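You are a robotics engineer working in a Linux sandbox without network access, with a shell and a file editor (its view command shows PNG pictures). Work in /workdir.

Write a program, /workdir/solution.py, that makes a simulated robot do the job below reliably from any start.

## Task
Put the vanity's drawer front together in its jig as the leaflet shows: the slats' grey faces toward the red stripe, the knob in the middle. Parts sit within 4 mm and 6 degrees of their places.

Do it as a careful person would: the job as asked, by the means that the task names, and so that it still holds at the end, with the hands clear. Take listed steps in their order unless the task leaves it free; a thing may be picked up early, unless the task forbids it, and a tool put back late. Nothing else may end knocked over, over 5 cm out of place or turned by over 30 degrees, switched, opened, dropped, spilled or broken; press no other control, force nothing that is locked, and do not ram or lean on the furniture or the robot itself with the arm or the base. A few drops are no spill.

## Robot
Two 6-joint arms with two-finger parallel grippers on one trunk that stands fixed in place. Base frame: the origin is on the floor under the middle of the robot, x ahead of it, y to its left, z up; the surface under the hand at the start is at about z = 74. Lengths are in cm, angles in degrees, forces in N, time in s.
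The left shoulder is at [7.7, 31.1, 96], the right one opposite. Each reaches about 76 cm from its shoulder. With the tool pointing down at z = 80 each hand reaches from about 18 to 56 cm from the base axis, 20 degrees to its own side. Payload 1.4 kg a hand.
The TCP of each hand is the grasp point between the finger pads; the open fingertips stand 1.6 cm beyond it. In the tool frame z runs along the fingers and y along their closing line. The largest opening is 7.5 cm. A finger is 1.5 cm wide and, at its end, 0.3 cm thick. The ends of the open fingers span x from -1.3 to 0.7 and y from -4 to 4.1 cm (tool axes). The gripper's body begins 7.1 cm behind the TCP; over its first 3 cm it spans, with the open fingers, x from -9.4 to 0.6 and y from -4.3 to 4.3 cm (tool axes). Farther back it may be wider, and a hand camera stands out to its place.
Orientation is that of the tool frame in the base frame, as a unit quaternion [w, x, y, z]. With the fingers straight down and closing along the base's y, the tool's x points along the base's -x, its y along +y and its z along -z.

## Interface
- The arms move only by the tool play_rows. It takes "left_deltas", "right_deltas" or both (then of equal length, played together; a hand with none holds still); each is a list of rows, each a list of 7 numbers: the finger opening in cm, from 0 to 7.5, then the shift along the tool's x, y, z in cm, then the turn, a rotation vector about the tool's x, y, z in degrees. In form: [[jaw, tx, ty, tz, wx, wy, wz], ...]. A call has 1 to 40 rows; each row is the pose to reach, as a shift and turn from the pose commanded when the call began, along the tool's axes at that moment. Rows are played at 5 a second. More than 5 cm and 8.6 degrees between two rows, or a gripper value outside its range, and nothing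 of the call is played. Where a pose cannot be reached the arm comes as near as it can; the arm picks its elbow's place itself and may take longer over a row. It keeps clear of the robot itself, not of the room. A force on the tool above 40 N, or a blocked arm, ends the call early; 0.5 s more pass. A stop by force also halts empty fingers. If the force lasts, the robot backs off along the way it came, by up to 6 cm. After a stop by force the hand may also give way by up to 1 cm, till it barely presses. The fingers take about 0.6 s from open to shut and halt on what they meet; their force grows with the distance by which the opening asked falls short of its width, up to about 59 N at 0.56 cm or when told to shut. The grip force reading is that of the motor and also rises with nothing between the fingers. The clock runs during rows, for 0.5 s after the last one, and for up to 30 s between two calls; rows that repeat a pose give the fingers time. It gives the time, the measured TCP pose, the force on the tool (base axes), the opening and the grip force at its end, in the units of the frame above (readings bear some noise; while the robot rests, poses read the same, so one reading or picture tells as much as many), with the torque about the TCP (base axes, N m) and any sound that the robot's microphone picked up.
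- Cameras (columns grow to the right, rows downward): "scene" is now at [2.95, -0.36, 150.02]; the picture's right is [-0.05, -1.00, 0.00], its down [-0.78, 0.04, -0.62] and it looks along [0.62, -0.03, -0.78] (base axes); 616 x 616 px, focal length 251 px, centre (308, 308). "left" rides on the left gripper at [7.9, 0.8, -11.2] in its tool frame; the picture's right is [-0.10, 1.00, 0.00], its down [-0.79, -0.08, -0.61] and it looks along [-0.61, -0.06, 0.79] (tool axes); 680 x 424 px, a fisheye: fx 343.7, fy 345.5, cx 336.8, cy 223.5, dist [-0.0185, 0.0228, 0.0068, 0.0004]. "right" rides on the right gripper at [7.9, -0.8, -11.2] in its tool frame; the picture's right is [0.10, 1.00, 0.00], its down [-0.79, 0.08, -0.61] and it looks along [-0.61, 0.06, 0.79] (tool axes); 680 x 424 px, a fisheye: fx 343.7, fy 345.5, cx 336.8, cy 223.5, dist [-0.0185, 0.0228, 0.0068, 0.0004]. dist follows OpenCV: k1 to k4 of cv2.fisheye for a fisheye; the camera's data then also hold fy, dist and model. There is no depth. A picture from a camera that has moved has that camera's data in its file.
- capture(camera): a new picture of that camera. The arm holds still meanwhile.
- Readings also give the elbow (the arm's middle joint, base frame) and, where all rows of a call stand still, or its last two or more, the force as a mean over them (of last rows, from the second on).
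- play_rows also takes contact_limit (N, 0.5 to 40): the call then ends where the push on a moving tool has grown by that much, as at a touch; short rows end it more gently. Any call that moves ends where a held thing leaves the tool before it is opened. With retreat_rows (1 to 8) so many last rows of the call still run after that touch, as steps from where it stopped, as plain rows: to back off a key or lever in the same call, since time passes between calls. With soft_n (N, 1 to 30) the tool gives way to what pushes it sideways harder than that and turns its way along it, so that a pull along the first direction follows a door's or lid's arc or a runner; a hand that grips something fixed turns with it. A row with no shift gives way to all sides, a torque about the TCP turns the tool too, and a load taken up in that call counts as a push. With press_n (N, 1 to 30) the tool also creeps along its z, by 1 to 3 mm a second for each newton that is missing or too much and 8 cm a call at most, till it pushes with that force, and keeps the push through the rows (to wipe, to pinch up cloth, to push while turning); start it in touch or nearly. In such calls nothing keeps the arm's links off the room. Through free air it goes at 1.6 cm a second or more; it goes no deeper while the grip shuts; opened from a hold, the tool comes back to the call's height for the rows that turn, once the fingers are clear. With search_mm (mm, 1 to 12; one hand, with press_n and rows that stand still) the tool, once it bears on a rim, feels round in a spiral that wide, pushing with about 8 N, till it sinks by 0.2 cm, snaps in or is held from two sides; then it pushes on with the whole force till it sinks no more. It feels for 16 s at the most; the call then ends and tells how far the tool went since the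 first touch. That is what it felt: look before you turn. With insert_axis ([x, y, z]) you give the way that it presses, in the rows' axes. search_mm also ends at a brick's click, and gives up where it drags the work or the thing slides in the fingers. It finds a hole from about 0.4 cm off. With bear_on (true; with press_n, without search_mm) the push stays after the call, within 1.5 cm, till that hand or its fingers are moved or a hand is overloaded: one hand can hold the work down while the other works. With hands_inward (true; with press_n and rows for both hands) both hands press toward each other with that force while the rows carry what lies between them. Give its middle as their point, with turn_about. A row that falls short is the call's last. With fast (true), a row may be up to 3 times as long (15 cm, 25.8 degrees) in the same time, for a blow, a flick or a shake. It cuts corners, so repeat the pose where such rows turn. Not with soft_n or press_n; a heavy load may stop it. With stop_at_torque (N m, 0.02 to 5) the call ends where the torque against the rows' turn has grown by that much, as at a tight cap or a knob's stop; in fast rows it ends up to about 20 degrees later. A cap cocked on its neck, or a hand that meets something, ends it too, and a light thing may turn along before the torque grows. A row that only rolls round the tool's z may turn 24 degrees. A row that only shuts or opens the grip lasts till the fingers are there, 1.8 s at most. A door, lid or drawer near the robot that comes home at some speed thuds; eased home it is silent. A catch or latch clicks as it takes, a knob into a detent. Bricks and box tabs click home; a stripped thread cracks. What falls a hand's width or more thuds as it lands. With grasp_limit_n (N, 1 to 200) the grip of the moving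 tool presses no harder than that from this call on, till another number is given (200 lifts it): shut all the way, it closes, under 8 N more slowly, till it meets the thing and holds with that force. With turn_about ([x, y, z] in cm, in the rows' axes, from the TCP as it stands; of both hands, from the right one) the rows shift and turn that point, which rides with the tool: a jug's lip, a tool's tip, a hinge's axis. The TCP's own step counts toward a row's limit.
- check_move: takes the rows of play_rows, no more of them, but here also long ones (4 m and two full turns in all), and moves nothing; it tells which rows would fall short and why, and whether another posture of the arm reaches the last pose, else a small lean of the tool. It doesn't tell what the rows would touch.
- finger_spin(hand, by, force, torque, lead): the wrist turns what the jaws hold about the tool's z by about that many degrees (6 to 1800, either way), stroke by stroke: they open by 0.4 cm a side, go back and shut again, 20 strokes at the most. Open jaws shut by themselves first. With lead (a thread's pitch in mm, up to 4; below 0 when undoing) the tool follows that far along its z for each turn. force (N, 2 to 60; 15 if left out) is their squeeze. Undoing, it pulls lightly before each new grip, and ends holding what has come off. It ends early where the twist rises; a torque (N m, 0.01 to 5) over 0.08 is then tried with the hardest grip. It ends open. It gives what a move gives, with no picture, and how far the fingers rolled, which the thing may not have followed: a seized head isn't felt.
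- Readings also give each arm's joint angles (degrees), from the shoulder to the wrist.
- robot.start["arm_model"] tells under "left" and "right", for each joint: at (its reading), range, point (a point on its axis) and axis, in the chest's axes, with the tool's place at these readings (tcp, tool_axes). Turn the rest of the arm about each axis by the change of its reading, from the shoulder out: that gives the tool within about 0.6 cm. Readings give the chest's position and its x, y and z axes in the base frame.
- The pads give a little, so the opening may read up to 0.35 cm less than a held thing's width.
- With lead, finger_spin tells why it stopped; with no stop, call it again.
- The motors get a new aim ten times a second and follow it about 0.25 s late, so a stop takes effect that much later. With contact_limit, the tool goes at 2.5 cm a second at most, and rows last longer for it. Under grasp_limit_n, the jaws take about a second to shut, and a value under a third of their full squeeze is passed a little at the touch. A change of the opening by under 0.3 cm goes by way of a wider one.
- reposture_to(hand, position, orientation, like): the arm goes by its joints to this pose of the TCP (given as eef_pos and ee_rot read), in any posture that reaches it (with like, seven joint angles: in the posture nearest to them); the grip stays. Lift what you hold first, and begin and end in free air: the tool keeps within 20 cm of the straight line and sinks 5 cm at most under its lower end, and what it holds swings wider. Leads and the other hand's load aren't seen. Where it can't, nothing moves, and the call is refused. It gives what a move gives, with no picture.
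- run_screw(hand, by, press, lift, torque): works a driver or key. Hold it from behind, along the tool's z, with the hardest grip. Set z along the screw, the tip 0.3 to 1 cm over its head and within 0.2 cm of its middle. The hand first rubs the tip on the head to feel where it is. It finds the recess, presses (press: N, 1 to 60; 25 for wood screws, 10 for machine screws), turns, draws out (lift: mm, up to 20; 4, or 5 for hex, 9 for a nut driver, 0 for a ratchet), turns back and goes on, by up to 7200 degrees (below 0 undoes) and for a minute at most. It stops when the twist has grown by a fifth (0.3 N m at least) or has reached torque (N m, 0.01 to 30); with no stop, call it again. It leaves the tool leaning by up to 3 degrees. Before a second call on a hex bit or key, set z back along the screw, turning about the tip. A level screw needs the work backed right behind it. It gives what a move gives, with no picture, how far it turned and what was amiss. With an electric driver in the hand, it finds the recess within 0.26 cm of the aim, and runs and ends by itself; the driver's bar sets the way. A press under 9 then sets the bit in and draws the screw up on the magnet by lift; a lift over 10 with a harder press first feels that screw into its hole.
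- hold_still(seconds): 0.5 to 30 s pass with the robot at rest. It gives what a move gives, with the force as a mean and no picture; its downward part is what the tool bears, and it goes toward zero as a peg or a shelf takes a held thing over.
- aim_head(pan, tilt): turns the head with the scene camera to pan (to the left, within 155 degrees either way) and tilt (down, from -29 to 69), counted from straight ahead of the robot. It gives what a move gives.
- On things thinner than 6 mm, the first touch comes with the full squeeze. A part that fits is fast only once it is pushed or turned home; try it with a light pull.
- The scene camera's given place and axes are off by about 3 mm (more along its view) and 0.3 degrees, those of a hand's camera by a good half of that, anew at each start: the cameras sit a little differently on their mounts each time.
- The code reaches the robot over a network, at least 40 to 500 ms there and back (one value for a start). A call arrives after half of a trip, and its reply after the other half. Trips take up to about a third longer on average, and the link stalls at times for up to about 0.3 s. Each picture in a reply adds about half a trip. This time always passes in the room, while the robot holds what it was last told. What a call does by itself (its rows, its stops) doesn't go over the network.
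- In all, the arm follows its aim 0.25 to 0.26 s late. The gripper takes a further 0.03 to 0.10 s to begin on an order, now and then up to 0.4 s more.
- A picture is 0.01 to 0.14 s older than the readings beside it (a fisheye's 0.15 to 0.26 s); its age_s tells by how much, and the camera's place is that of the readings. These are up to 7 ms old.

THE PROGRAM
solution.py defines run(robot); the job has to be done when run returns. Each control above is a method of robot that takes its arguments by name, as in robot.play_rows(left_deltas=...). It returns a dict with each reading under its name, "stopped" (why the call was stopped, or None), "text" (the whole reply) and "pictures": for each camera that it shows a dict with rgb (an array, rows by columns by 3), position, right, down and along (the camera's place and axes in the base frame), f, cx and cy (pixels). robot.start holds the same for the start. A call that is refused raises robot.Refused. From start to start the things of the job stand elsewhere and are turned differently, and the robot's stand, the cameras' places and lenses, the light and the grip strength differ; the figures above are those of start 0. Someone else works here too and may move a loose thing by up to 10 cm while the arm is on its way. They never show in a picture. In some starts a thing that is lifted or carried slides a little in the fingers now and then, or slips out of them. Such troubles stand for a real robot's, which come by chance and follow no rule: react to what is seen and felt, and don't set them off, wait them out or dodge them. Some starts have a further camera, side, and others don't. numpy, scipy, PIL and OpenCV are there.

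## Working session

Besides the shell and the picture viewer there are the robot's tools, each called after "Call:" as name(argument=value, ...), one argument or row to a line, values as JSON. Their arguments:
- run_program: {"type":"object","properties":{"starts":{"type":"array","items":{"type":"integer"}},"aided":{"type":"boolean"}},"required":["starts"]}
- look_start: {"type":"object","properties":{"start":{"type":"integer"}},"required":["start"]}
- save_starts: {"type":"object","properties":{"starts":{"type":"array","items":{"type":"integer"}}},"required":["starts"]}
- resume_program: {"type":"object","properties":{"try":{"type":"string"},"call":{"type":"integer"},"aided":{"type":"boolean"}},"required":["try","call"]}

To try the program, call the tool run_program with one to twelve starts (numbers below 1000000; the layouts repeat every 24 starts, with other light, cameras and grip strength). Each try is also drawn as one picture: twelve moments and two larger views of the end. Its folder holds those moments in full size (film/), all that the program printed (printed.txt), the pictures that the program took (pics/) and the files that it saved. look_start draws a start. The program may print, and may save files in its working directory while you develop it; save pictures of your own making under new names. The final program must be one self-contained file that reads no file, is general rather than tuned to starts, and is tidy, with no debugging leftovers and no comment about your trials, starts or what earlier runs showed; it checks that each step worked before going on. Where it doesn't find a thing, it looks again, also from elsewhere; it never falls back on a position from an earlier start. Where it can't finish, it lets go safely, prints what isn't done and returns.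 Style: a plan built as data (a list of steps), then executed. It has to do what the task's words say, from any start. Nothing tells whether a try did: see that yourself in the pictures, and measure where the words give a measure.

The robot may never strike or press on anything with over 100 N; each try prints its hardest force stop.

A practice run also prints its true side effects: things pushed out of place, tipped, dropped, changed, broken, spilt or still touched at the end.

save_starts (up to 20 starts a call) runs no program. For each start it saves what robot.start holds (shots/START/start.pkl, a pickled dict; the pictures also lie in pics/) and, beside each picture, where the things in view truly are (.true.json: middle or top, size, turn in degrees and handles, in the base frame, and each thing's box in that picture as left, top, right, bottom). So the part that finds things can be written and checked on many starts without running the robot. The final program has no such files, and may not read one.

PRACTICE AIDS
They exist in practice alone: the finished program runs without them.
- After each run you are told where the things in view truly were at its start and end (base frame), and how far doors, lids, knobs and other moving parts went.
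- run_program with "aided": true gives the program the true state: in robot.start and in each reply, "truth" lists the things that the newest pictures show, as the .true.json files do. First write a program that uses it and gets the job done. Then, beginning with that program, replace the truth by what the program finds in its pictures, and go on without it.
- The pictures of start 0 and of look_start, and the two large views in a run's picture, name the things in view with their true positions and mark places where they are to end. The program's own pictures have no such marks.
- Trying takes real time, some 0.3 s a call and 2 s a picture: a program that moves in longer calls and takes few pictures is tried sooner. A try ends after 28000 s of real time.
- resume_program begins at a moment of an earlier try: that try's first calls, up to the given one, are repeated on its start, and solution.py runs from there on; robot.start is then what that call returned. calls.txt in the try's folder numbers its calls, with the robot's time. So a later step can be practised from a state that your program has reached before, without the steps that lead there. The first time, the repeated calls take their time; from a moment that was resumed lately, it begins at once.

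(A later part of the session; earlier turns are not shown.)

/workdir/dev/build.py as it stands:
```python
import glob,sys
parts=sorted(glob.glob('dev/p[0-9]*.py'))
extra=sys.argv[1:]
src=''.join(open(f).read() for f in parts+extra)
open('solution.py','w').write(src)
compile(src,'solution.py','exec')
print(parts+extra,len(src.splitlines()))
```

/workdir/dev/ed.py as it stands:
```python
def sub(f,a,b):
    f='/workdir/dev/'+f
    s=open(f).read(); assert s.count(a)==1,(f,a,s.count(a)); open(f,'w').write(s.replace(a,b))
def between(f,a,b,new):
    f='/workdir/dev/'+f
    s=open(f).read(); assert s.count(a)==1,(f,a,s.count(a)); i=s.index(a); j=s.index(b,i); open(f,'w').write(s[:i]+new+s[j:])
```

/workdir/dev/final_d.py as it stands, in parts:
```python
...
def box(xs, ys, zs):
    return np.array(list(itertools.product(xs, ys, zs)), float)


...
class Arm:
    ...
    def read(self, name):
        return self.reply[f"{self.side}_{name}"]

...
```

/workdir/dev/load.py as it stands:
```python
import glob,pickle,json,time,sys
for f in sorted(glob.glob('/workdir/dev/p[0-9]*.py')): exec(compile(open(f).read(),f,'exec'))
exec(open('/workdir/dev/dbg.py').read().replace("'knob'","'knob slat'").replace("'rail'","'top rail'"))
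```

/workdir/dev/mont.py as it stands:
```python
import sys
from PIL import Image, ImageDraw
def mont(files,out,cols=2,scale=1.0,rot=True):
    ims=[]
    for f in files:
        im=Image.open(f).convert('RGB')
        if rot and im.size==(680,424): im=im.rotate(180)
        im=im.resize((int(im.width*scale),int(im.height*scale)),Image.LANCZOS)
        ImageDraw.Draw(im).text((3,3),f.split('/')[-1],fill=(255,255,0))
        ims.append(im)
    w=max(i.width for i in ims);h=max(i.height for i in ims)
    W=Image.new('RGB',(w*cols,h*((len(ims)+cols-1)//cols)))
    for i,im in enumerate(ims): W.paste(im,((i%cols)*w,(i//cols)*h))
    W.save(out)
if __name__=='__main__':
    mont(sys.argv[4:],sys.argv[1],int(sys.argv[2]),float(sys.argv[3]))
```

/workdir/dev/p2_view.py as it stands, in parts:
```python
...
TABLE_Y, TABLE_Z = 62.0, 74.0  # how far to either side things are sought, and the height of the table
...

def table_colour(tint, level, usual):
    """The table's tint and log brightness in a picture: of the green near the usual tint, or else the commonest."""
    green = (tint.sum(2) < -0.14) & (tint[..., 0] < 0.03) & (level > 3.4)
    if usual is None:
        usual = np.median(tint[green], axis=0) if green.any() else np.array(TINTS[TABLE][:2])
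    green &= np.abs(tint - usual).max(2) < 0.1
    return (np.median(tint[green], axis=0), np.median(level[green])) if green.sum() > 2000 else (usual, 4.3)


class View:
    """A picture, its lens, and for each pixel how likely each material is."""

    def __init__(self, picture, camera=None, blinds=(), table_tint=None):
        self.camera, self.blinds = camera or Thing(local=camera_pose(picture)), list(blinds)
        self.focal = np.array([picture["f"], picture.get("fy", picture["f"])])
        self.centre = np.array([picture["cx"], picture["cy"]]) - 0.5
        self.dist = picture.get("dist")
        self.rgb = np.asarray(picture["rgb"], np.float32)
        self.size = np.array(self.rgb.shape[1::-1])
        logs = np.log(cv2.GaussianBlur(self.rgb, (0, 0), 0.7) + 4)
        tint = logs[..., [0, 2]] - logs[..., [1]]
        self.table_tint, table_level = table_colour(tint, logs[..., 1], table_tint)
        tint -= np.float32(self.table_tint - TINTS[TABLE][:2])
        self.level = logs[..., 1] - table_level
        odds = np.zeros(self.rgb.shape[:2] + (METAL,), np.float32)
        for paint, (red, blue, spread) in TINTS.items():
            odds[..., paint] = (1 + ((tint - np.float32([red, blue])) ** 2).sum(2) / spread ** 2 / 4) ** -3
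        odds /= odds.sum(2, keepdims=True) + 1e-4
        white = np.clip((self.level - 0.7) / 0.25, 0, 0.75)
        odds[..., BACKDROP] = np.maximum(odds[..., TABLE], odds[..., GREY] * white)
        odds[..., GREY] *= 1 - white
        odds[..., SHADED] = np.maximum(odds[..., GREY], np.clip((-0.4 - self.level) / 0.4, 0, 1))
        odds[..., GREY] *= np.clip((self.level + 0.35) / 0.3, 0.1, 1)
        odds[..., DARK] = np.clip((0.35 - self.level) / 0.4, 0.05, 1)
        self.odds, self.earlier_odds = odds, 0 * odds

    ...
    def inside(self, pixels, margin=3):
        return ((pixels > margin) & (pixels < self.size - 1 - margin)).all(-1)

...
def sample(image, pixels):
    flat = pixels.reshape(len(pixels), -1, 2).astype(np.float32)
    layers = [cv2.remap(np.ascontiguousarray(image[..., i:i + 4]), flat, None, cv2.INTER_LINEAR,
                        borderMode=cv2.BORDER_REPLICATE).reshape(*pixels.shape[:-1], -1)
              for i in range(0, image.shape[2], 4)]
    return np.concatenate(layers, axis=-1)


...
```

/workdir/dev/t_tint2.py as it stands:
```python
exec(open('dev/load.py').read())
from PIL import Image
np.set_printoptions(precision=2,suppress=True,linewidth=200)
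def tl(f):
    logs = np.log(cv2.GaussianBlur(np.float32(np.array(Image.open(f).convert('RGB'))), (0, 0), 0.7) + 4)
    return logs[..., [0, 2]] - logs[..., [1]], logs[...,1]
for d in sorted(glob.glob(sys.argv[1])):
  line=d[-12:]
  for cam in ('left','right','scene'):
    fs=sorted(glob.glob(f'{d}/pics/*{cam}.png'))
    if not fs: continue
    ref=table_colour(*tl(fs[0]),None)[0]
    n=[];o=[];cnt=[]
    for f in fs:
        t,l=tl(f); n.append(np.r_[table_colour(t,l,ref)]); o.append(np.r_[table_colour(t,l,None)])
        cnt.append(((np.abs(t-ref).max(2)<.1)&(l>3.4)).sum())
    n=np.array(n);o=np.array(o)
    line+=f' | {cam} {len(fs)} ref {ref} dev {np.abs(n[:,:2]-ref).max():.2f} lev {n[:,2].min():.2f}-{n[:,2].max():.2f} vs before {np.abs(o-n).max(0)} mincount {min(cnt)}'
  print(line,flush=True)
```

Call:
run_program(
  starts=[182,183,184,185,186,187,188,189,190,191,192,193],
)

```text
start 182: the program ran to its end; ended at 658 s after 218 calls; force stops 0; side effects: none; picture: runs/040_start182/film.png
truly, at the start (base frame, cm): drawer stile middle [50.2, 19.1, 80.1], turned -93.0 degrees; plain slat middle [50.6, 25.6, 80.1], turned -93.0 degrees; plain slat middle [51.3, 38.3, 80.1], turned -93.0 degrees; knob slat middle [49.3, 32.2, 80.0], turned -93.0 degrees; plain slat middle [62.5, -30.1, 80.1], turned -124.0 degrees; plain slat middle [54.7, -41.7, 80.1], turned -124.0 degrees; drawer stile middle [58.6, -35.9, 80.1], turned -124.0 degrees; grooved rail middle [35.4, -24.8, 76.2], turned -80.0 degrees; slotted strip middle [50.7, 28.6, 75.3], turned -93.0 degrees; slotted strip middle [57.5, -37.6, 75.3], turned -124.0 degrees
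truly, at the end (base frame, cm): drawer stile middle [48.0, 5.0, 83.0], turned -90.0 degrees; plain slat middle [48.0, 1.4, 82.9], turned -90.0 degrees; plain slat middle [48.0, -1.8, 82.9], turned -90.0 degrees; knob slat middle [46.6, -5.1, 82.9], turned -90.0 degrees; plain slat middle [48.0, -11.5, 82.9], turned -90.0 degrees; plain slat middle [48.0, -8.3, 82.9], turned -90.0 degrees; drawer stile middle [48.0, -15.0, 83.0], turned -90.0 degrees; grooved rail middle [48.0, -5.0, 88.2], turned -90.0 degrees; slotted strip middle [50.6, 28.6, 75.3], turned -93.0 degrees; slotted strip middle [57.5, -37.6, 75.3], turned -124.0 degrees

start 183: the program ran to its end; ended at 595 s after 215 calls; force stops 0; side effects: none; picture: runs/040_start183/film.png
truly, at the start (base frame, cm): drawer stile middle [40.6, 10.6, 80.1], turned -116.0 degrees; plain slat middle [43.5, 16.4, 80.1], turned -116.0 degrees; plain slat middle [49.1, 27.8, 80.1], turned -116.0 degrees; knob slat middle [44.9, 22.9, 80.0], turned -116.0 degrees; plain slat middle [60.2, -26.1, 80.1], turned -107.0 degrees; plain slat middle [56.0, -39.4, 80.1], turned -107.0 degrees; drawer stile middle [58.1, -32.7, 80.1], turned -107.0 degrees; grooved rail middle [41.5, -30.8, 76.2], turned -91.0 degrees; slotted strip middle [44.8, 19.1, 75.3], turned -116.0 degrees; slotted strip middle [57.5, -34.7, 75.3], turned -107.0 degrees; leaflet middle [72.7, 6.3, 87.3], turned -83.0 degrees
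truly, at the end (base frame, cm): drawer stile middle [48.0, 5.0, 83.0], turned -90.0 degrees; plain slat middle [48.0, 1.5, 82.9], turned -90.0 degrees; plain slat middle [48.0, -1.7, 82.9], turned -90.0 degrees; knob slat middle [46.6, -5.1, 82.9], turned -90.0 degrees; plain slat middle [48.0, -11.5, 82.9], turned -90.0 degrees; plain slat middle [48.0, -8.3, 82.9], turned -90.0 degrees; drawer stile middle [48.0, -15.0, 83.0], turned -90.0 degrees; grooved rail middle [48.0, -5.0, 88.2], turned -90.0 degrees; slotted strip middle [44.7, 19.1, 75.3], turned -116.0 degrees; slotted strip middle [57.5, -34.6, 75.3], turned -107.0 degrees

start 184: the program ran to its end; ended at 606 s after 220 calls; force stops 0; side effects: none; picture: runs/040_start184/film.png
truly, at the start (base frame, cm): drawer stile middle [53.0, 20.7, 80.1], turned -70.0 degrees; plain slat middle [50.8, 26.9, 80.1], turned -70.0 degrees; plain slat middle [46.6, 38.8, 80.1], turned -70.0 degrees; knob slat middle [47.1, 32.5, 80.0], turned -70.0 degrees; plain slat middle [57.5, -17.0, 80.1], turned -73.0 degrees; plain slat middle [61.6, -30.4, 80.1], turned -73.0 degrees; drawer stile middle [59.5, -23.7, 80.1], turned -73.0 degrees; grooved rail middle [35.3, -34.2, 76.2], turned -123.0 degrees; slotted strip middle [49.8, 29.7, 75.3], turned -70.0 degrees
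truly, at the end (base frame, cm): drawer stile middle [48.0, 5.1, 83.0], turned -90.0 degrees; plain slat middle [48.0, 1.5, 82.9], turned -90.0 degrees; plain slat middle [48.0, -1.7, 82.9], turned -90.0 degrees; knob slat middle [46.6, -5.0, 82.9], turned -90.0 degrees; plain slat middle [48.0, -11.4, 82.9], turned -90.0 degrees; plain slat middle [48.0, -8.2, 82.9], turned -90.0 degrees; drawer stile middle [48.0, -14.9, 83.0], turned -90.0 degrees; grooved rail middle [48.0, -4.9, 88.2], turned -90.0 degrees; slotted strip middle [49.8, 29.7, 75.3], turned -70.0 degrees; slotted strip middle [60.1, -25.6, 75.3], turned -73.0 degrees

start 185: the program ran to its end; ended at 654 s after 227 calls; force stops 0; side effects: none; picture: runs/040_start185/film.png
truly, at the start (base frame, cm): drawer stile middle [40.4, 14.6, 80.1], turned -101.0 degrees; plain slat middle [41.7, 20.9, 80.1], turned -101.0 degrees; plain slat middle [44.2, 33.4, 80.1], turned -101.0 degrees; knob slat middle [41.4, 27.6, 80.0], turned -101.0 degrees; plain slat middle [56.8, -22.3, 80.1], turned -102.0 degrees; plain slat middle [53.8, -36.0, 80.1], turned -102.0 degrees; drawer stile middle [55.3, -29.1, 80.1], turned -102.0 degrees; grooved rail middle [34.3, -34.2, 76.2], turned -113.0 degrees; slotted strip middle [42.3, 23.9, 75.3], turned -101.0 degrees; slotted strip middle [54.9, -31.1, 75.3], turned -102.0 degrees
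truly, at the end (base frame, cm): drawer stile middle [48.0, 5.0, 83.0], turned -90.0 degrees; plain slat middle [48.0, 1.5, 82.9], turned -90.0 degrees; plain slat middle [48.0, -1.7, 82.9], turned -90.0 degrees; knob slat middle [46.6, -5.0, 82.9], turned -90.0 degrees; plain slat middle [48.0, -11.5, 82.9], turned -90.0 degrees; plain slat middle [48.0, -8.3, 82.9], turned -90.0 degrees; drawer stile middle [48.0, -15.0, 83.0], turned -90.0 degrees; grooved rail middle [48.0, -5.0, 88.2], turned -90.0 degrees; slotted strip middle [42.3, 23.9, 75.3], turned -101.0 degrees; slotted strip middle [54.9, -31.1, 75.3], turned -102.0 degrees

start 186: the program ran to its end; ended at 581 s after 218 calls; force stops 0; side effects: none; picture: runs/040_start186/film.png
truly, at the start (base frame, cm): drawer stile middle [61.1, 15.8, 80.1], turned -68.0 degrees; plain slat middle [58.6, 21.8, 80.1], turned -68.0 degrees; plain slat middle [53.9, 33.6, 80.1], turned -68.0 degrees; knob slat middle [54.8, 27.3, 80.0], turned -68.0 degrees; plain slat middle [52.1, -28.1, 80.1], turned -87.0 degrees; plain slat middle [52.7, -42.1, 80.1], turned -87.0 degrees; drawer stile middle [52.4, -35.1, 80.1], turned -87.0 degrees; grooved rail middle [41.5, -36.7, 76.2], turned -73.0 degrees; slotted strip middle [52.5, -37.1, 75.3], turned -87.0 degrees; slotted strip middle [57.5, 24.6, 75.3], turned -68.0 degrees
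truly, at the end (base frame, cm): drawer stile middle [48.0, 5.0, 83.0], turned -90.0 degrees; plain slat middle [48.0, 1.5, 82.9], turned -90.0 degrees; plain slat middle [48.0, -1.7, 82.9], turned -90.0 degrees; knob slat middle [46.6, -5.1, 82.9], turned -90.0 degrees; plain slat middle [48.0, -11.5, 82.9], turned -90.0 degrees; plain slat middle [48.0, -8.3, 82.9], turned -90.0 degrees; drawer stile middle [48.0, -15.0, 83.0], turned -90.0 degrees; grooved rail middle [48.0, -5.1, 88.2], turned 90.0 degrees; slotted strip middle [52.5, -37.1, 75.3], turned -87.0 degrees; slotted strip middle [57.5, 24.6, 75.3], turned -68.0 degrees

start 187: the program ran to its end; ended at 579 s after 216 calls; force stops 0; side effects: none; picture: runs/040_start187/film.png
truly, at the start (base frame, cm): drawer stile middle [50.6, 16.3, 80.1], turned -67.0 degrees; plain slat middle [48.0, 22.3, 80.1], turned -67.0 degrees; plain slat middle [43.1, 34.0, 80.1], turned -67.0 degrees; knob slat middle [44.0, 27.7, 80.0], turned -67.0 degrees; plain slat middle [60.6, -21.6, 80.1], turned -102.0 degrees; plain slat middle [57.8, -35.3, 80.1], turned -102.0 degrees; drawer stile middle [59.2, -28.4, 80.1], turned -102.0 degrees; grooved rail middle [40.1, -30.1, 76.2], turned -79.0 degrees; slotted strip middle [46.9, 25.1, 75.3], turned -67.0 degrees; slotted strip middle [58.8, -30.4, 75.3], turned -102.0 degrees
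truly, at the end (base frame, cm): drawer stile middle [48.0, 5.1, 83.0], turned -90.0 degrees; plain slat middle [48.0, 1.5, 82.9], turned -90.0 degrees; plain slat middle [48.0, -1.7, 82.9], turned -90.0 degrees; knob slat middle [46.6, -5.0, 82.9], turned -90.0 degrees; plain slat middle [48.0, -11.5, 82.9], turned -90.0 degrees; plain slat middle [48.0, -8.3, 82.9], turned -90.0 degrees; drawer stile middle [48.0, -15.0, 83.0], turned -90.0 degrees; grooved rail middle [48.0, -5.0, 88.2], turned -90.0 degrees; slotted strip middle [46.8, 25.1, 75.3], turned -67.0 degrees; slotted strip middle [58.8, -30.4, 75.3], turned -102.0 degrees

start 188: the program ran to its end; ended at 330 s after 130 calls; force stops 0; side effects: none; picture: runs/040_start188/film.png
truly, at the start (base frame, cm): drawer stile middle [42.2, 19.5, 80.1], turned -105.0 degrees; plain slat middle [43.8, 25.8, 80.1], turned -105.0 degrees; plain slat middle [47.0, 38.1, 80.1], turned -105.0 degrees; knob slat middle [43.9, 32.5, 80.0], turned -105.0 degrees; plain slat middle [55.7, -25.4, 80.1], turned -90.0 degrees; plain slat middle [55.6, -39.4, 80.1], turned -90.0 degrees; drawer stile middle [55.7, -32.4, 80.1], turned -90.0 degrees; grooved rail middle [37.1, -35.4, 76.2], turned -64.0 degrees; slotted strip middle [44.5, 28.7, 75.3], turned -105.0 degrees; slotted strip middle [55.7, -34.4, 75.3], turned -90.0 degrees
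truly, at the end (base frame, cm): drawer stile middle [42.2, 19.5, 80.1], turned -105.0 degrees; plain slat middle [43.8, 25.8, 80.1], turned -105.0 degrees; plain slat middle [47.0, 38.1, 80.1], turned -105.0 degrees; knob slat middle [43.9, 32.5, 80.0], turned -105.0 degrees; plain slat middle [55.7, -25.4, 80.1], turned -90.0 degrees; plain slat middle [55.6, -39.4, 80.1], turned -90.0 degrees; drawer stile middle [55.7, -32.4, 80.1], turned -90.0 degrees; grooved rail middle [37.1, -35.4, 76.2], turned -64.0 degrees; slotted strip middle [44.5, 28.7, 75.3], turned -105.0 degrees; slotted strip middle [55.7, -34.4, 75.3], turned -90.0 degrees
Try 1 with the stile: the right hand's camera did not find the jig
Try 2 with the stile: the right hand's camera did not find the jig
Try 3 with the stile: the right hand's camera did not find the jig
Try 4 with the stile: the right hand's camera did not find the jig
Try 5 with the stile: the right hand's camera did not find the jig
Try 6 with the stile: the right hand's camera did not find the jig
Try 7 with the stile: the right hand's camera did not find the jig
Try 8 with the stile: the right hand's camera did not find the jig
Try 9 with the stile: the right hand's camera did not find the jig
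Try 10 with the stile: the right hand's camera did not find the jig
Stopped: the stile is not in its place after 10 tries. Not done: stile, stile, slat, slat, slat, slat, knob slat, top rail

start 189: the program ran to its end; ended at 591 s after 222 calls; force stops 0; side effects: none; picture: runs/040_start189/film.png
truly, at the start (base frame, cm): drawer stile middle [45.7, 19.4, 80.1], turned -68.0 degrees; plain slat middle [43.3, 25.4, 80.1], turned -68.0 degrees; plain slat middle [38.5, 37.2, 80.1], turned -68.0 degrees; knob slat middle [39.4, 30.8, 80.0], turned -68.0 degrees; plain slat middle [59.1, -23.1, 80.1], turned -95.0 degrees; plain slat middle [57.7, -37.0, 80.1], turned -95.0 degrees; drawer stile middle [58.4, -30.0, 80.1], turned -95.0 degrees; grooved rail middle [38.5, -28.4, 76.2], turned -82.0 degrees; slotted strip middle [42.1, 28.2, 75.3], turned -68.0 degrees; leaflet middle [70.2, 5.7, 87.3], turned -111.0 degrees; slotted strip middle [58.2, -32.0, 75.3], turned -95.0 degrees
truly, at the end (base frame, cm): drawer stile middle [48.0, 5.0, 83.0], turned -90.0 degrees; plain slat middle [48.0, 1.5, 82.9], turned -90.0 degrees; plain slat middle [48.0, -1.7, 82.9], turned -90.0 degrees; knob slat middle [46.6, -5.0, 82.9], turned -90.0 degrees; plain slat middle [48.0, -11.5, 82.9], turned -90.0 degrees; plain slat middle [48.0, -8.3, 82.9], turned -90.0 degrees; drawer stile middle [48.0, -15.0, 83.0], turned -90.0 degrees; grooved rail middle [48.0, -5.0, 88.2], turned -90.0 degrees; slotted strip middle [42.1, 28.2, 75.3], turned -68.0 degrees; slotted strip middle [58.2, -32.0, 75.3], turned -96.0 degrees

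start 190: the program ran to its end; ended at 587 s after 217 calls; force stops 0; side effects: none; picture: runs/040_start190/film.png
truly, at the start (base frame, cm): drawer stile middle [55.1, 14.1, 80.1], turned -82.0 degrees; plain slat middle [54.2, 20.5, 80.1], turned -82.0 degrees; plain slat middle [52.4, 33.1, 80.1], turned -82.0 degrees; knob slat middle [51.7, 26.7, 80.0], turned -82.0 degrees; plain slat middle [57.8, -23.9, 80.1], turned -102.0 degrees; plain slat middle [54.8, -37.6, 80.1], turned -102.0 degrees; drawer stile middle [56.3, -30.7, 80.1], turned -102.0 degrees; grooved rail middle [34.3, -27.4, 76.2], turned -94.0 degrees; slotted strip middle [55.9, -32.7, 75.3], turned -102.0 degrees; slotted strip middle [53.8, 23.5, 75.3], turned -82.0 degrees
truly, at the end (base frame, cm): drawer stile middle [48.0, 5.0, 83.0], turned -90.0 degrees; plain slat middle [48.0, 1.5, 82.9], turned -90.0 degrees; plain slat middle [48.0, -1.7, 82.9], turned -90.0 degrees; knob slat middle [46.6, -5.1, 82.9], turned -90.0 degrees; plain slat middle [48.0, -11.5, 82.9], turned -90.0 degrees; plain slat middle [48.0, -8.3, 82.9], turned -90.0 degrees; drawer stile middle [48.0, -15.0, 83.0], turned -90.0 degrees; grooved rail middle [48.0, -5.0, 88.2], turned -90.0 degrees; slotted strip middle [55.9, -32.7, 75.3], turned -102.0 degrees; slotted strip middle [53.7, 23.5, 75.3], turned -82.0 degrees

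start 191: the program ran to its end; ended at 601 s after 217 calls; force stops 0; side effects: none; picture: runs/040_start191/film.png
truly, at the start (base frame, cm): drawer stile middle [53.0, 12.9, 80.1], turned -65.0 degrees; plain slat middle [50.3, 18.8, 80.1], turned -65.0 degrees; plain slat middle [45.0, 30.3, 80.1], turned -65.0 degrees; knob slat middle [46.1, 24.0, 80.0], turned -65.0 degrees; plain slat middle [59.9, -14.4, 80.1], turned -82.0 degrees; plain slat middle [61.9, -28.3, 80.1], turned -82.0 degrees; drawer stile middle [60.9, -21.3, 80.1], turned -82.0 degrees; grooved rail middle [44.7, -38.7, 76.2], turned -61.0 degrees; slotted strip middle [49.0, 21.5, 75.3], turned -65.0 degrees
truly, at the end (base frame, cm): drawer stile middle [48.0, 5.1, 83.0], turned -90.0 degrees; plain slat middle [48.0, 1.5, 82.9], turned -90.0 degrees; plain slat middle [48.0, -1.7, 82.9], turned -90.0 degrees; knob slat middle [46.6, -5.0, 82.9], turned -90.0 degrees; plain slat middle [48.0, -11.4, 82.9], turned -90.0 degrees; plain slat middle [48.0, -8.2, 82.9], turned -90.0 degrees; drawer stile middle [48.0, -14.9, 83.0], turned -90.0 degrees; grooved rail middle [48.0, -4.9, 88.2], turned 90.0 degrees; slotted strip middle [49.0, 21.5, 75.3], turned -65.0 degrees; slotted strip middle [61.2, -23.3, 75.3], turned -82.0 degrees

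start 192: the program ran to its end; ended at 580 s after 220 calls; force stops 0; side effects: none; picture: runs/040_start192/film.png
truly, at the start (base frame, cm): drawer stile middle [44.3, 17.0, 80.1], turned -107.0 degrees; plain slat middle [46.2, 23.2, 80.1], turned -107.0 degrees; plain slat middle [49.9, 35.3, 80.1], turned -107.0 degrees; knob slat middle [46.6, 29.9, 80.0], turned -107.0 degrees; plain slat middle [56.4, -17.4, 80.1], turned -103.0 degrees; plain slat middle [53.3, -31.1, 80.1], turned -103.0 degrees; drawer stile middle [54.9, -24.2, 80.1], turned -103.0 degrees; grooved rail middle [34.4, -25.2, 76.2], turned -91.0 degrees; slotted strip middle [47.1, 26.0, 75.3], turned -107.0 degrees; slotted strip middle [54.4, -26.2, 75.3], turned -103.0 degrees
truly, at the end (base frame, cm): drawer stile middle [48.0, 5.1, 83.0], turned -90.0 degrees; plain slat middle [48.0, 1.5, 82.9], turned -90.0 degrees; plain slat middle [48.0, -1.7, 82.9], turned -90.0 degrees; knob slat middle [46.6, -5.0, 82.9], turned -90.0 degrees; plain slat middle [48.0, -11.5, 82.9], turned -90.0 degrees; plain slat middle [48.0, -8.3, 82.9], turned -90.0 degrees; drawer stile middle [48.0, -15.0, 83.0], turned -90.0 degrees; grooved rail middle [48.0, -5.0, 88.2], turned -90.0 degrees; slotted strip middle [47.0, 26.1, 75.3], turned -107.0 degrees; slotted strip middle [54.4, -26.2, 75.3], turned -103.0 degrees

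start 193: the program ran to its end; ended at 576 s after 215 calls; force stops 0; side effects: none; picture: runs/040_start193/film.png
truly, at the start (base frame, cm): drawer stile middle [42.6, 12.8, 80.1], turned -115.0 degrees; plain slat middle [45.4, 18.7, 80.1], turned -115.0 degrees; plain slat middle [50.8, 30.2, 80.1], turned -115.0 degrees; knob slat middle [46.7, 25.3, 80.0], turned -115.0 degrees; plain slat middle [55.4, -28.8, 80.1], turned -97.0 degrees; plain slat middle [53.7, -42.7, 80.1], turned -97.0 degrees; drawer stile middle [54.5, -35.7, 80.1], turned -97.0 degrees; grooved rail middle [40.2, -29.5, 76.2], turned -97.0 degrees; slotted strip middle [54.3, -37.7, 75.3], turned -97.0 degrees; slotted strip middle [46.7, 21.4, 75.3], turned -115.0 degrees
truly, at the end (base frame, cm): drawer stile middle [48.0, 5.0, 83.0], turned -90.0 degrees; plain slat middle [48.0, 1.5, 82.9], turned -90.0 degrees; plain slat middle [48.0, -1.7, 82.9], turned -90.0 degrees; knob slat middle [46.6, -5.0, 82.9], turned -90.0 degrees; plain slat middle [48.0, -11.5, 82.9], turned -90.0 degrees; plain slat middle [48.0, -8.3, 82.9], turned -90.0 degrees; drawer stile middle [48.0, -15.0, 83.0], turned -90.0 degrees; grooved rail middle [48.0, -5.0, 88.2], turned -90.0 degrees; slotted strip middle [54.3, -37.7, 75.3], turned -97.0 degrees; slotted strip middle [46.6, 21.4, 75.3], turned -115.0 degrees
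```

```bash
cd /workdir; P=runs/040_start188/pics; ls $P | grep png | head -14 | tr '\n' ' '; R=$(ls $P/*right.png | head -6); python3 dev/mont.py v/a.png 3 0.9 $R $(ls $P/*left.png | head -2) $P/002_scene.png; python3 dev/t_tint2.py 'runs/040_start18[678]'
```

```text
000_left.png 000_right.png 000_scene.png 002_scene.png 005_left.png 007_left.png 010_left.png 012_left.png 017_right.png 019_right.png 022_right.png 025_right.png 027_right.png 030_scene.png 040_start186 | left 39 ref [-0.18 -0.18] dev 0.03 lev 4.20-4.66 vs before [0. 0. 0.] mincount 26009 | right 39 ref [-0.11 -0.19] dev 0.02 lev 4.11-4.56 vs before [0. 0. 0.] mincount 61821 | scene 2 ref [-0.09 -0.21] dev 0.00 lev 4.30-4.30 vs before [0. 0. 0.] mincount 52508
040_start187 | left 38 ref [-0.19 -0.12] dev 0.03 lev 4.20-4.56 vs before [0. 0. 0.] mincount 26487 | right 38 ref [-0.21 -0.12] dev 0.04 lev 3.99-4.38 vs before [0. 0. 0.] mincount 57820 | scene 2 ref [-0.2  -0.14] dev 0.00 lev 4.39-4.43 vs before [0. 0. 0.] mincount 75135
040_start188 | left 5 ref [-0.23 -0.11] dev 0.01 lev 4.33-4.44 vs before [0. 0. 0.] mincount 71704 | right 51 ref [-0.19 -0.13] dev 0.00 lev 4.30-4.30 vs before [0.21 0.55 0.  ] mincount 0 | scene 11 ref [-0.06 -0.21] dev 0.00 lev 4.46-4.47 vs before [0. 0. 0.] mincount 77412
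```

View /workdir/v/a.png

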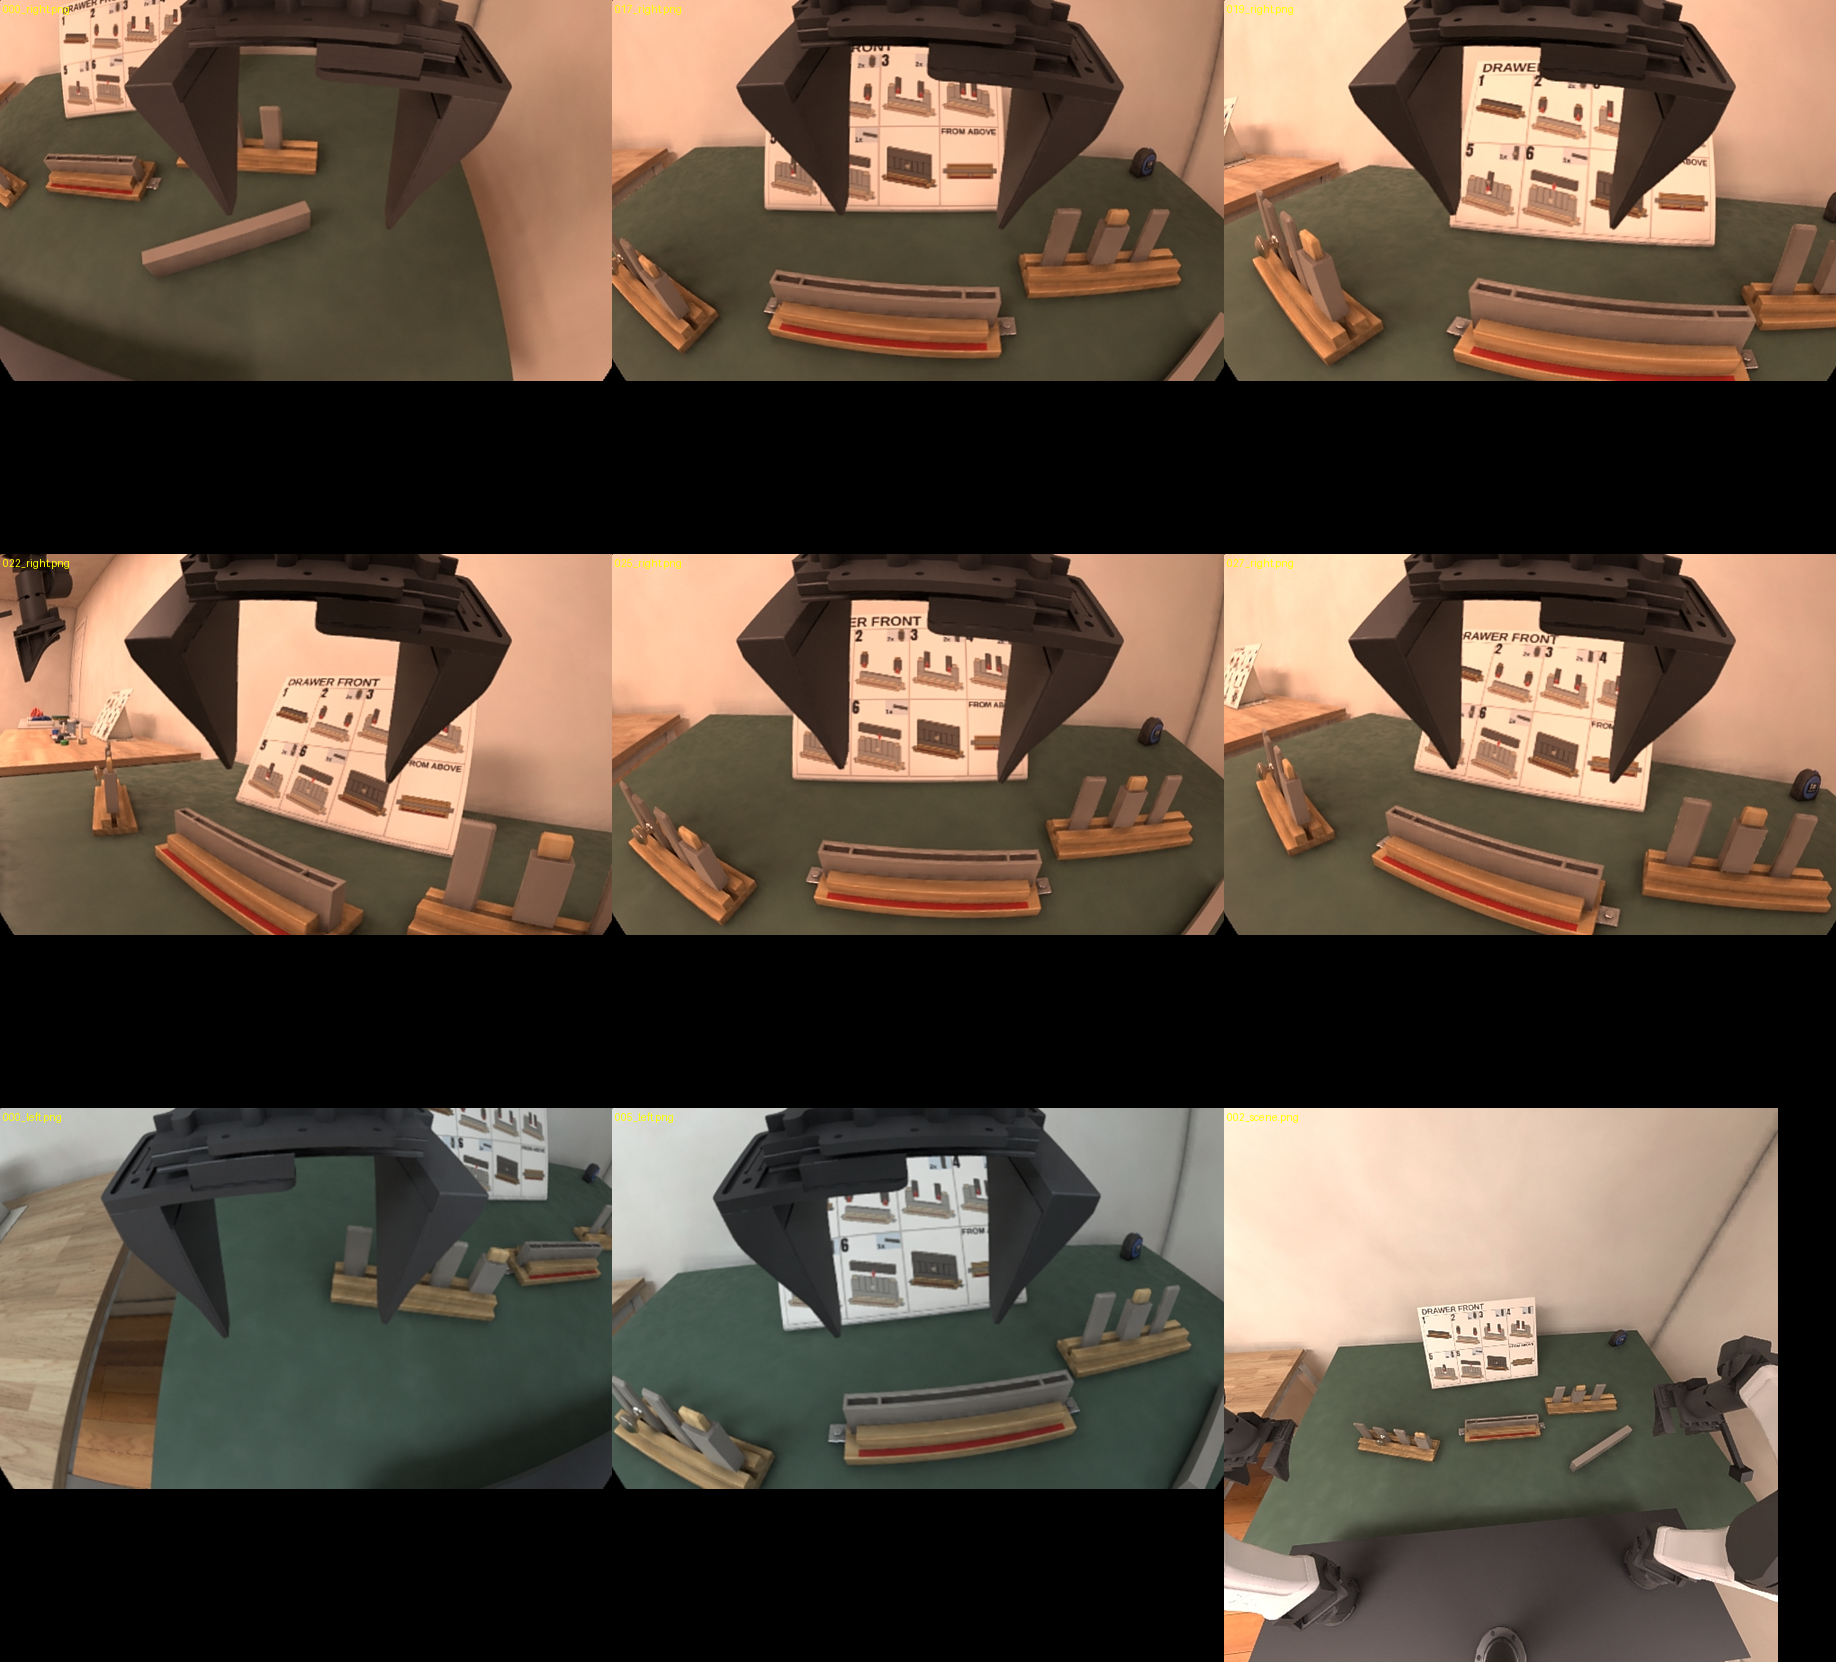

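```bash
cd /workdir; python3 - <<'E'
exec(open('dev/ed.py').read())
between('p2_view.py','def table_colour(','class View:','''def commonest(tints):
    return tints[(np.abs(tints - tints[:, None]).max(2) < 0.06).sum(1).argmax()]


def table_colour(tint, level, usual):
    """The table's tint and log brightness in a picture: those of the pixels that have about its usual tint."""
    table = (np.abs(tint - usual).max(2) < 0.1) & (level > 3.4)
    return (np.median(tint[table], axis=0), np.median(level[table])) if table.sum() > 2000 else (usual, 4.3)


''')
sub('p2_view.py','''        self.table_tint, table_level = table_colour(''','''        if table_tint is None:
            pixels = self.pixels(box(np.arange(25, 60, 1.5), np.arange(-50, 50, 1.5), [TABLE_Z]))
            table_tint = commonest(sample(tint, pixels[None, self.inside(pixels)])[0])
        self.table_tint, table_level = table_colour(''')
E
cat > dev/t_tint4.py <<'E'
exec(open('dev/load.py').read())
import os
from PIL import Image
np.set_printoptions(precision=2,suppress=True,linewidth=200)
def pics():
    for k in sorted(int(k) for k in os.listdir('shots')):
        if k>=int(sys.argv[1]): yield k,pickle.load(open(f'shots/{k}/start.pkl','rb'))['pictures']
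    for d in sorted(glob.glob(sys.argv[2])):
        yield int(d.split('start')[1]),{c:{**json.load(open(f'{d}/pics/000_{c}.json')),'rgb':np.array(Image.open(f'{d}/pics/000_{c}.png').convert('RGB'))} for c in ('scene','left','right')}
R={c:[] for c in ('scene','left','right')}
for k,P in pics():
    for c in R:
        v=View(P[c]); t=v.table_tint
        logs = np.log(cv2.GaussianBlur(v.rgb, (0, 0), 0.7) + 4); tint = logs[..., [0, 2]] - logs[..., [1]]
        px=v.pixels(box(np.arange(25, 60, 1.5), np.arange(-50, 50, 1.5), [TABLE_Z])); T=sample(tint,px[None,v.inside(px)])[0]
        n=(np.abs(T-T[:,None]).max(2)<.06).mean(1); far=np.abs(T-t).max(1)>.12
        tab=(np.abs(tint-t).max(2)<.1)&(logs[...,1]>3.4); lev=np.median(logs[tab,1])
        g=v.rgb[...,1]; core=cv2.erode(tab.astype(np.uint8),np.ones((7,7)))>0
        grain=np.std((g-cv2.GaussianBlur(g,(0,0),1.5))[core])/np.exp(lev)
        gr=np.hypot(cv2.Sobel(g,cv2.CV_32F,1,0),cv2.Sobel(g,cv2.CV_32F,0,1)); g2=cv2.GaussianBlur(g,(0,0),1.5); gr2=np.hypot(cv2.Sobel(g2,cv2.CV_32F,1,0),cv2.Sobel(g2,cv2.CV_32F,0,1))
        m=gr2>np.percentile(gr2,99.5); sharp=gr[m].mean()/gr2[m].mean()
        R[c].append((k,*t,lev,n.max(),n[far].max() if far.any() else 0,np.abs(commonest(T)-t).max(),100*grain,sharp,100*(v.rgb.max(2)>252).mean()))
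names='k rg bg level share rival shift grain% sharp sat%'.split()
for c,r in R.items():
    r=np.array(r); print(c,len(r))
    for j in range(1,len(names)):
        o=np.argsort(r[:,j]); print('  ',names[j].ljust(7),' '.join(f'{int(r[i,0])}:{r[i,j]:.2f}' for i in o[:4]),'.. med %.2f ..'%np.median(r[:,j]),' '.join(f'{int(r[i,0])}:{r[i,j]:.2f}' for i in o[-4:]))
    print('   worst rival/share %.2f'%(r[:,5]/r[:,4]).max())
E
python3 dev/t_tint4.py 0 'runs/0[34][80]_*'
```

```text
scene 168
   rg      2:-0.30 1102:-0.29 1017:-0.28 1027:-0.27 .. med -0.19 .. 186:-0.09 188:-0.06 156:-0.05 1010:-0.05
   bg      172:-0.29 1110:-0.24 1069:-0.23 1070:-0.22 .. med -0.15 .. 1097:-0.07 1102:-0.05 1017:-0.04 1114:0.00
   level   2:4.01 172:4.06 21:4.07 1077:4.08 .. med 4.31 .. 20:4.54 1088:4.55 1007:4.57 1086:4.60
   share   1061:0.62 175:0.64 1001:0.64 1081:0.65 .. med 0.75 .. 1083:0.79 1035:0.79 1059:0.80 1068:0.80
   rival   1064:0.07 1069:0.07 12:0.07 23:0.07 .. med 0.09 .. 183:0.17 1055:0.18 1060:0.18 1061:0.23
   shift   1010:0.01 1078:0.01 1081:0.01 2:0.01 .. med 0.02 .. 1086:0.03 1007:0.03 191:0.03 6:0.03
   grain%  1088:0.87 1112:0.96 1014:0.96 1040:0.97 .. med 1.16 .. 7:1.42 189:1.43 2:1.43 172:1.49
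   sharp   1064:1.68 1105:1.69 0:1.70 1098:1.71 .. med 1.96 .. 1062:2.20 1036:2.22 182:2.24 22:2.26
   sat%    0:0.00 6:0.00 21:0.00 19:0.00 .. med 0.11 .. 1013:7.02 1086:12.46 1007:13.35 188:14.22
   worst rival/share 0.36
left 168
   rg      1117:-0.35 1034:-0.28 1087:-0.27 1027:-0.26 .. med -0.19 .. 1094:-0.12 20:-0.12 1021:-0.10 1068:-0.07
   bg      1094:-0.33 1068:-0.23 1021:-0.23 1033:-0.23 .. med -0.15 .. 1117:-0.07 1081:-0.07 1017:-0.06 1097:-0.06
   level   1097:4.05 1071:4.08 1060:4.19 1068:4.22 .. med 4.46 .. 180:4.72 1030:4.73 1091:4.74 1051:4.75
   share   1080:0.60 0:0.60 1032:0.61 173:0.61 .. med 0.68 .. 176:0.76 1016:0.76 1064:0.76 1088:0.77
   rival   1088:0.09 1064:0.09 1016:0.09 23:0.10 .. med 0.15 .. 175:0.19 1056:0.19 188:0.19 1080:0.20
   shift   1097:0.00 185:0.00 1117:0.01 1037:0.01 .. med 0.02 .. 3:0.03 9:0.03 20:0.03 19:0.03
   grain%  1012:0.71 1030:0.72 1086:0.72 1080:0.73 .. med 0.88 .. 1077:1.06 1060:1.10 1071:1.18 1097:1.22
   sharp   1097:1.37 1114:1.40 1002:1.40 1013:1.41 .. med 1.59 .. 1099:1.76 1023:1.77 1077:1.77 1009:1.81
   sat%    0:0.00 1:0.00 3:0.00 4:0.00 .. med 0.00 .. 1065:8.15 1051:10.06 180:11.49 1091:12.68
   worst rival/share 0.34
right 168
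   rg      1068:-0.27 1017:-0.24 1107:-0.24 1047:-0.24 .. med -0.17 .. 1071:-0.10 13:-0.09 2:-0.07 188:0.11
   bg      188:-0.31 1079:-0.25 172:-0.25 1045:-0.24 .. med -0.15 .. 1097:-0.06 1090:-0.05 1107:-0.05 1047:-0.05
   level   1049:3.93 1099:3.98 9:4.01 1035:4.03 .. med 4.29 .. 1086:4.54 1022:4.56 1030:4.66 1118:4.78
   share   1040:0.52 1081:0.53 1057:0.54 179:0.54 .. med 0.64 .. 1112:0.75 1091:0.75 1016:0.76 1064:0.77
   rival   1064:0.08 1108:0.10 1088:0.11 1016:0.11 .. med 0.19 .. 1053:0.24 21:0.24 1029:0.24 179:0.25
   shift   7:0.00 1:0.00 17:0.00 1061:0.01 .. med 0.02 .. 1081:0.03 1047:0.03 1108:0.03 1102:0.03
   grain%  1030:0.76 1036:0.79 1086:0.80 1022:0.83 .. med 1.06 .. 9:1.30 1035:1.31 1099:1.34 1049:1.39
   sharp   1051:1.41 1006:1.43 1097:1.44 1003:1.45 .. med 1.62 .. 184:1.81 1012:1.83 1058:1.88 1034:1.89
   sat%    0:0.00 1:0.00 3:0.00 5:0.00 .. med 0.00 .. 1080:2.92 1012:3.22 188:3.79 1118:13.64
   worst rival/share 0.45
```

```bash
cd /workdir; python3 dev/build.py dev/x_log.py
```

```text
['dev/p1_geom.py', 'dev/p1b_shapes.py', 'dev/p2_view.py', 'dev/p3_find.py', 'dev/p4_arm.py', 'dev/p5_holds.py', 'dev/p6_bench.py', 'dev/p7_job.py', 'dev/x_log.py'] 1826
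```

Call:
run_program(
  starts=[188,173,1094],
  aided=true,
)

```text
start 188: the program ran to its end; ended at 619 s after 224 calls; force stops 0; side effects: none; picture: runs/041_start188/film.png
truly, at the start (base frame, cm): drawer stile middle [42.2, 19.5, 80.1], turned -105.0 degrees; plain slat middle [43.8, 25.8, 80.1], turned -105.0 degrees; plain slat middle [47.0, 38.1, 80.1], turned -105.0 degrees; knob slat middle [43.9, 32.5, 80.0], turned -105.0 degrees; plain slat middle [55.7, -25.4, 80.1], turned -90.0 degrees; plain slat middle [55.6, -39.4, 80.1], turned -90.0 degrees; drawer stile middle [55.7, -32.4, 80.1], turned -90.0 degrees; grooved rail middle [37.1, -35.4, 76.2], turned -64.0 degrees; slotted strip middle [44.5, 28.7, 75.3], turned -105.0 degrees; slotted strip middle [55.7, -34.4, 75.3], turned -90.0 degrees
truly, at the end (base frame, cm): drawer stile middle [48.0, 5.0, 83.0], turned -90.0 degrees; plain slat middle [48.0, 1.5, 82.9], turned -90.0 degrees; plain slat middle [48.0, -1.7, 82.9], turned -90.0 degrees; knob slat middle [46.6, -5.0, 82.9], turned -90.0 degrees; plain slat middle [48.0, -11.5, 82.9], turned -90.0 degrees; plain slat middle [48.0, -8.3, 82.9], turned -90.0 degrees; drawer stile middle [48.0, -15.0, 83.0], turned -90.0 degrees; grooved rail middle [48.0, -5.0, 88.2], turned 90.0 degrees; slotted strip middle [44.5, 28.7, 75.3], turned -105.0 degrees; slotted strip middle [55.6, -34.4, 75.3], turned -90.0 degrees

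start 173: the program ran to its end; ended at 614 s after 222 calls; force stops 0; side effects: none; picture: runs/041_start173/film.png
truly, at the start (base frame, cm): drawer stile middle [37.9, 11.4, 80.1], turned -114.0 degrees; plain slat middle [40.6, 17.3, 80.1], turned -114.0 degrees; plain slat middle [45.7, 28.9, 80.1], turned -114.0 degrees; knob slat middle [41.7, 23.9, 80.0], turned -114.0 degrees; plain slat middle [56.6, -25.6, 80.1], turned -71.0 degrees; plain slat middle [61.2, -38.8, 80.1], turned -71.0 degrees; drawer stile middle [58.9, -32.2, 80.1], turned -71.0 degrees; grooved rail middle [36.5, -35.0, 76.2], turned -122.0 degrees; slotted strip middle [41.8, 20.1, 75.3], turned -114.0 degrees; slotted strip middle [59.6, -34.1, 75.3], turned -71.0 degrees
truly, at the end (base frame, cm): drawer stile middle [48.0, 5.0, 83.0], turned -90.0 degrees; plain slat middle [48.0, 1.5, 82.9], turned -90.0 degrees; plain slat middle [48.0, -1.7, 82.9], turned -90.0 degrees; knob slat middle [46.6, -5.0, 82.9], turned -90.0 degrees; plain slat middle [48.0, -11.5, 82.9], turned -90.0 degrees; plain slat middle [48.0, -8.3, 82.9], turned -90.0 degrees; drawer stile middle [48.0, -15.0, 83.0], turned -90.0 degrees; grooved rail middle [48.0, -5.0, 88.2], turned -90.0 degrees; slotted strip middle [41.7, 20.1, 75.3], turned -114.0 degrees; slotted strip middle [59.5, -34.1, 75.3], turned -71.0 degrees

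start 1094: the program ran to its end; ended at 618 s after 216 calls; force stops 0; side effects: none; picture: runs/041_start1094/film.png
truly, at the start (base frame, cm): drawer stile middle [50.2, 19.1, 80.1], turned -93.0 degrees; plain slat middle [50.6, 25.6, 80.1], turned -93.0 degrees; plain slat middle [51.3, 38.3, 80.1], turned -93.0 degrees; knob slat middle [49.3, 32.2, 80.0], turned -93.0 degrees; plain slat middle [62.6, -30.1, 80.1], turned -124.0 degrees; plain slat middle [54.8, -41.7, 80.1], turned -124.0 degrees; drawer stile middle [58.7, -35.9, 80.1], turned -124.0 degrees; grooved rail middle [35.4, -24.8, 76.2], turned -80.0 degrees; slotted strip middle [50.7, 28.6, 75.3], turned -93.0 degrees; slotted strip middle [57.5, -37.5, 75.3], turned -124.0 degrees
truly, at the end (base frame, cm): drawer stile middle [48.0, 5.0, 83.0], turned -90.0 degrees; plain slat middle [48.0, 1.5, 82.9], turned -90.0 degrees; plain slat middle [48.0, -1.7, 82.9], turned -90.0 degrees; knob slat middle [46.6, -5.0, 82.9], turned -90.0 degrees; plain slat middle [48.0, -11.5, 82.9], turned -90.0 degrees; plain slat middle [48.0, -8.3, 82.9], turned -90.0 degrees; drawer stile middle [48.0, -15.0, 83.0], turned -90.0 degrees; grooved rail middle [48.0, -4.9, 88.2], turned -90.0 degrees; slotted strip middle [50.7, 28.6, 75.3], turned -93.0 degrees; slotted strip middle [57.5, -37.5, 75.3], turned -124.0 degrees
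```

Call:
save_starts(
  starts=[2000,2001,2002,2003,2004,2005,2006,2007,2008,2009,2010,2011,2012,2013,2014,2015,2016,2017,2018,2019],
)

```text
shots/2000: start.pkl, pics/000_scene.true.json, pics/000_right.true.json, pics/000_left.true.json
shots/2001: start.pkl, pics/000_scene.true.json, pics/000_right.true.json, pics/000_left.true.json
shots/2002: start.pkl, pics/000_scene.true.json, pics/000_right.true.json, pics/000_left.true.json
shots/2003: start.pkl, pics/000_scene.true.json, pics/000_right.true.json, pics/000_left.true.json
shots/2004: start.pkl, pics/000_scene.true.json, pics/000_right.true.json, pics/000_left.true.json
shots/2005: start.pkl, pics/000_scene.true.json, pics/000_right.true.json, pics/000_left.true.json
shots/2006: start.pkl, pics/000_scene.true.json, pics/000_right.true.json, pics/000_left.true.json
shots/2007: start.pkl, pics/000_scene.true.json, pics/000_right.true.json, pics/000_left.true.json
shots/2008: start.pkl, pics/000_scene.true.json, pics/000_right.true.json, pics/000_left.true.json
shots/2009: start.pkl, pics/000_scene.true.json, pics/000_right.true.json, pics/000_left.true.json
shots/2010: start.pkl, pics/000_scene.true.json, pics/000_right.true.json, pics/000_left.true.json
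shots/2011: start.pkl, pics/000_scene.true.json, pics/000_right.true.json, pics/000_left.true.json, pics/000_side.true.json
shots/2012: start.pkl, pics/000_scene.true.json, pics/000_right.true.json, pics/000_left.true.json
shots/2013: start.pkl, pics/000_scene.true.json, pics/000_right.true.json, pics/000_left.true.json
shots/2014: start.pkl, pics/000_scene.true.json, pics/000_right.true.json, pics/000_left.true.json
shots/2015: start.pkl, pics/000_scene.true.json, pics/000_right.true.json, pics/000_left.true.json
shots/2016: start.pkl, pics/000_scene.true.json, pics/000_right.true.json, pics/000_left.true.json
shots/2017: start.pkl, pics/000_scene.true.json, pics/000_right.true.json, pics/000_left.true.json
shots/2018: start.pkl, pics/000_scene.true.json, pics/000_right.true.json, pics/000_left.true.json
shots/2019: start.pkl, pics/000_scene.true.json, pics/000_right.true.json, pics/000_left.true.json, pics/000_side.true.json
```

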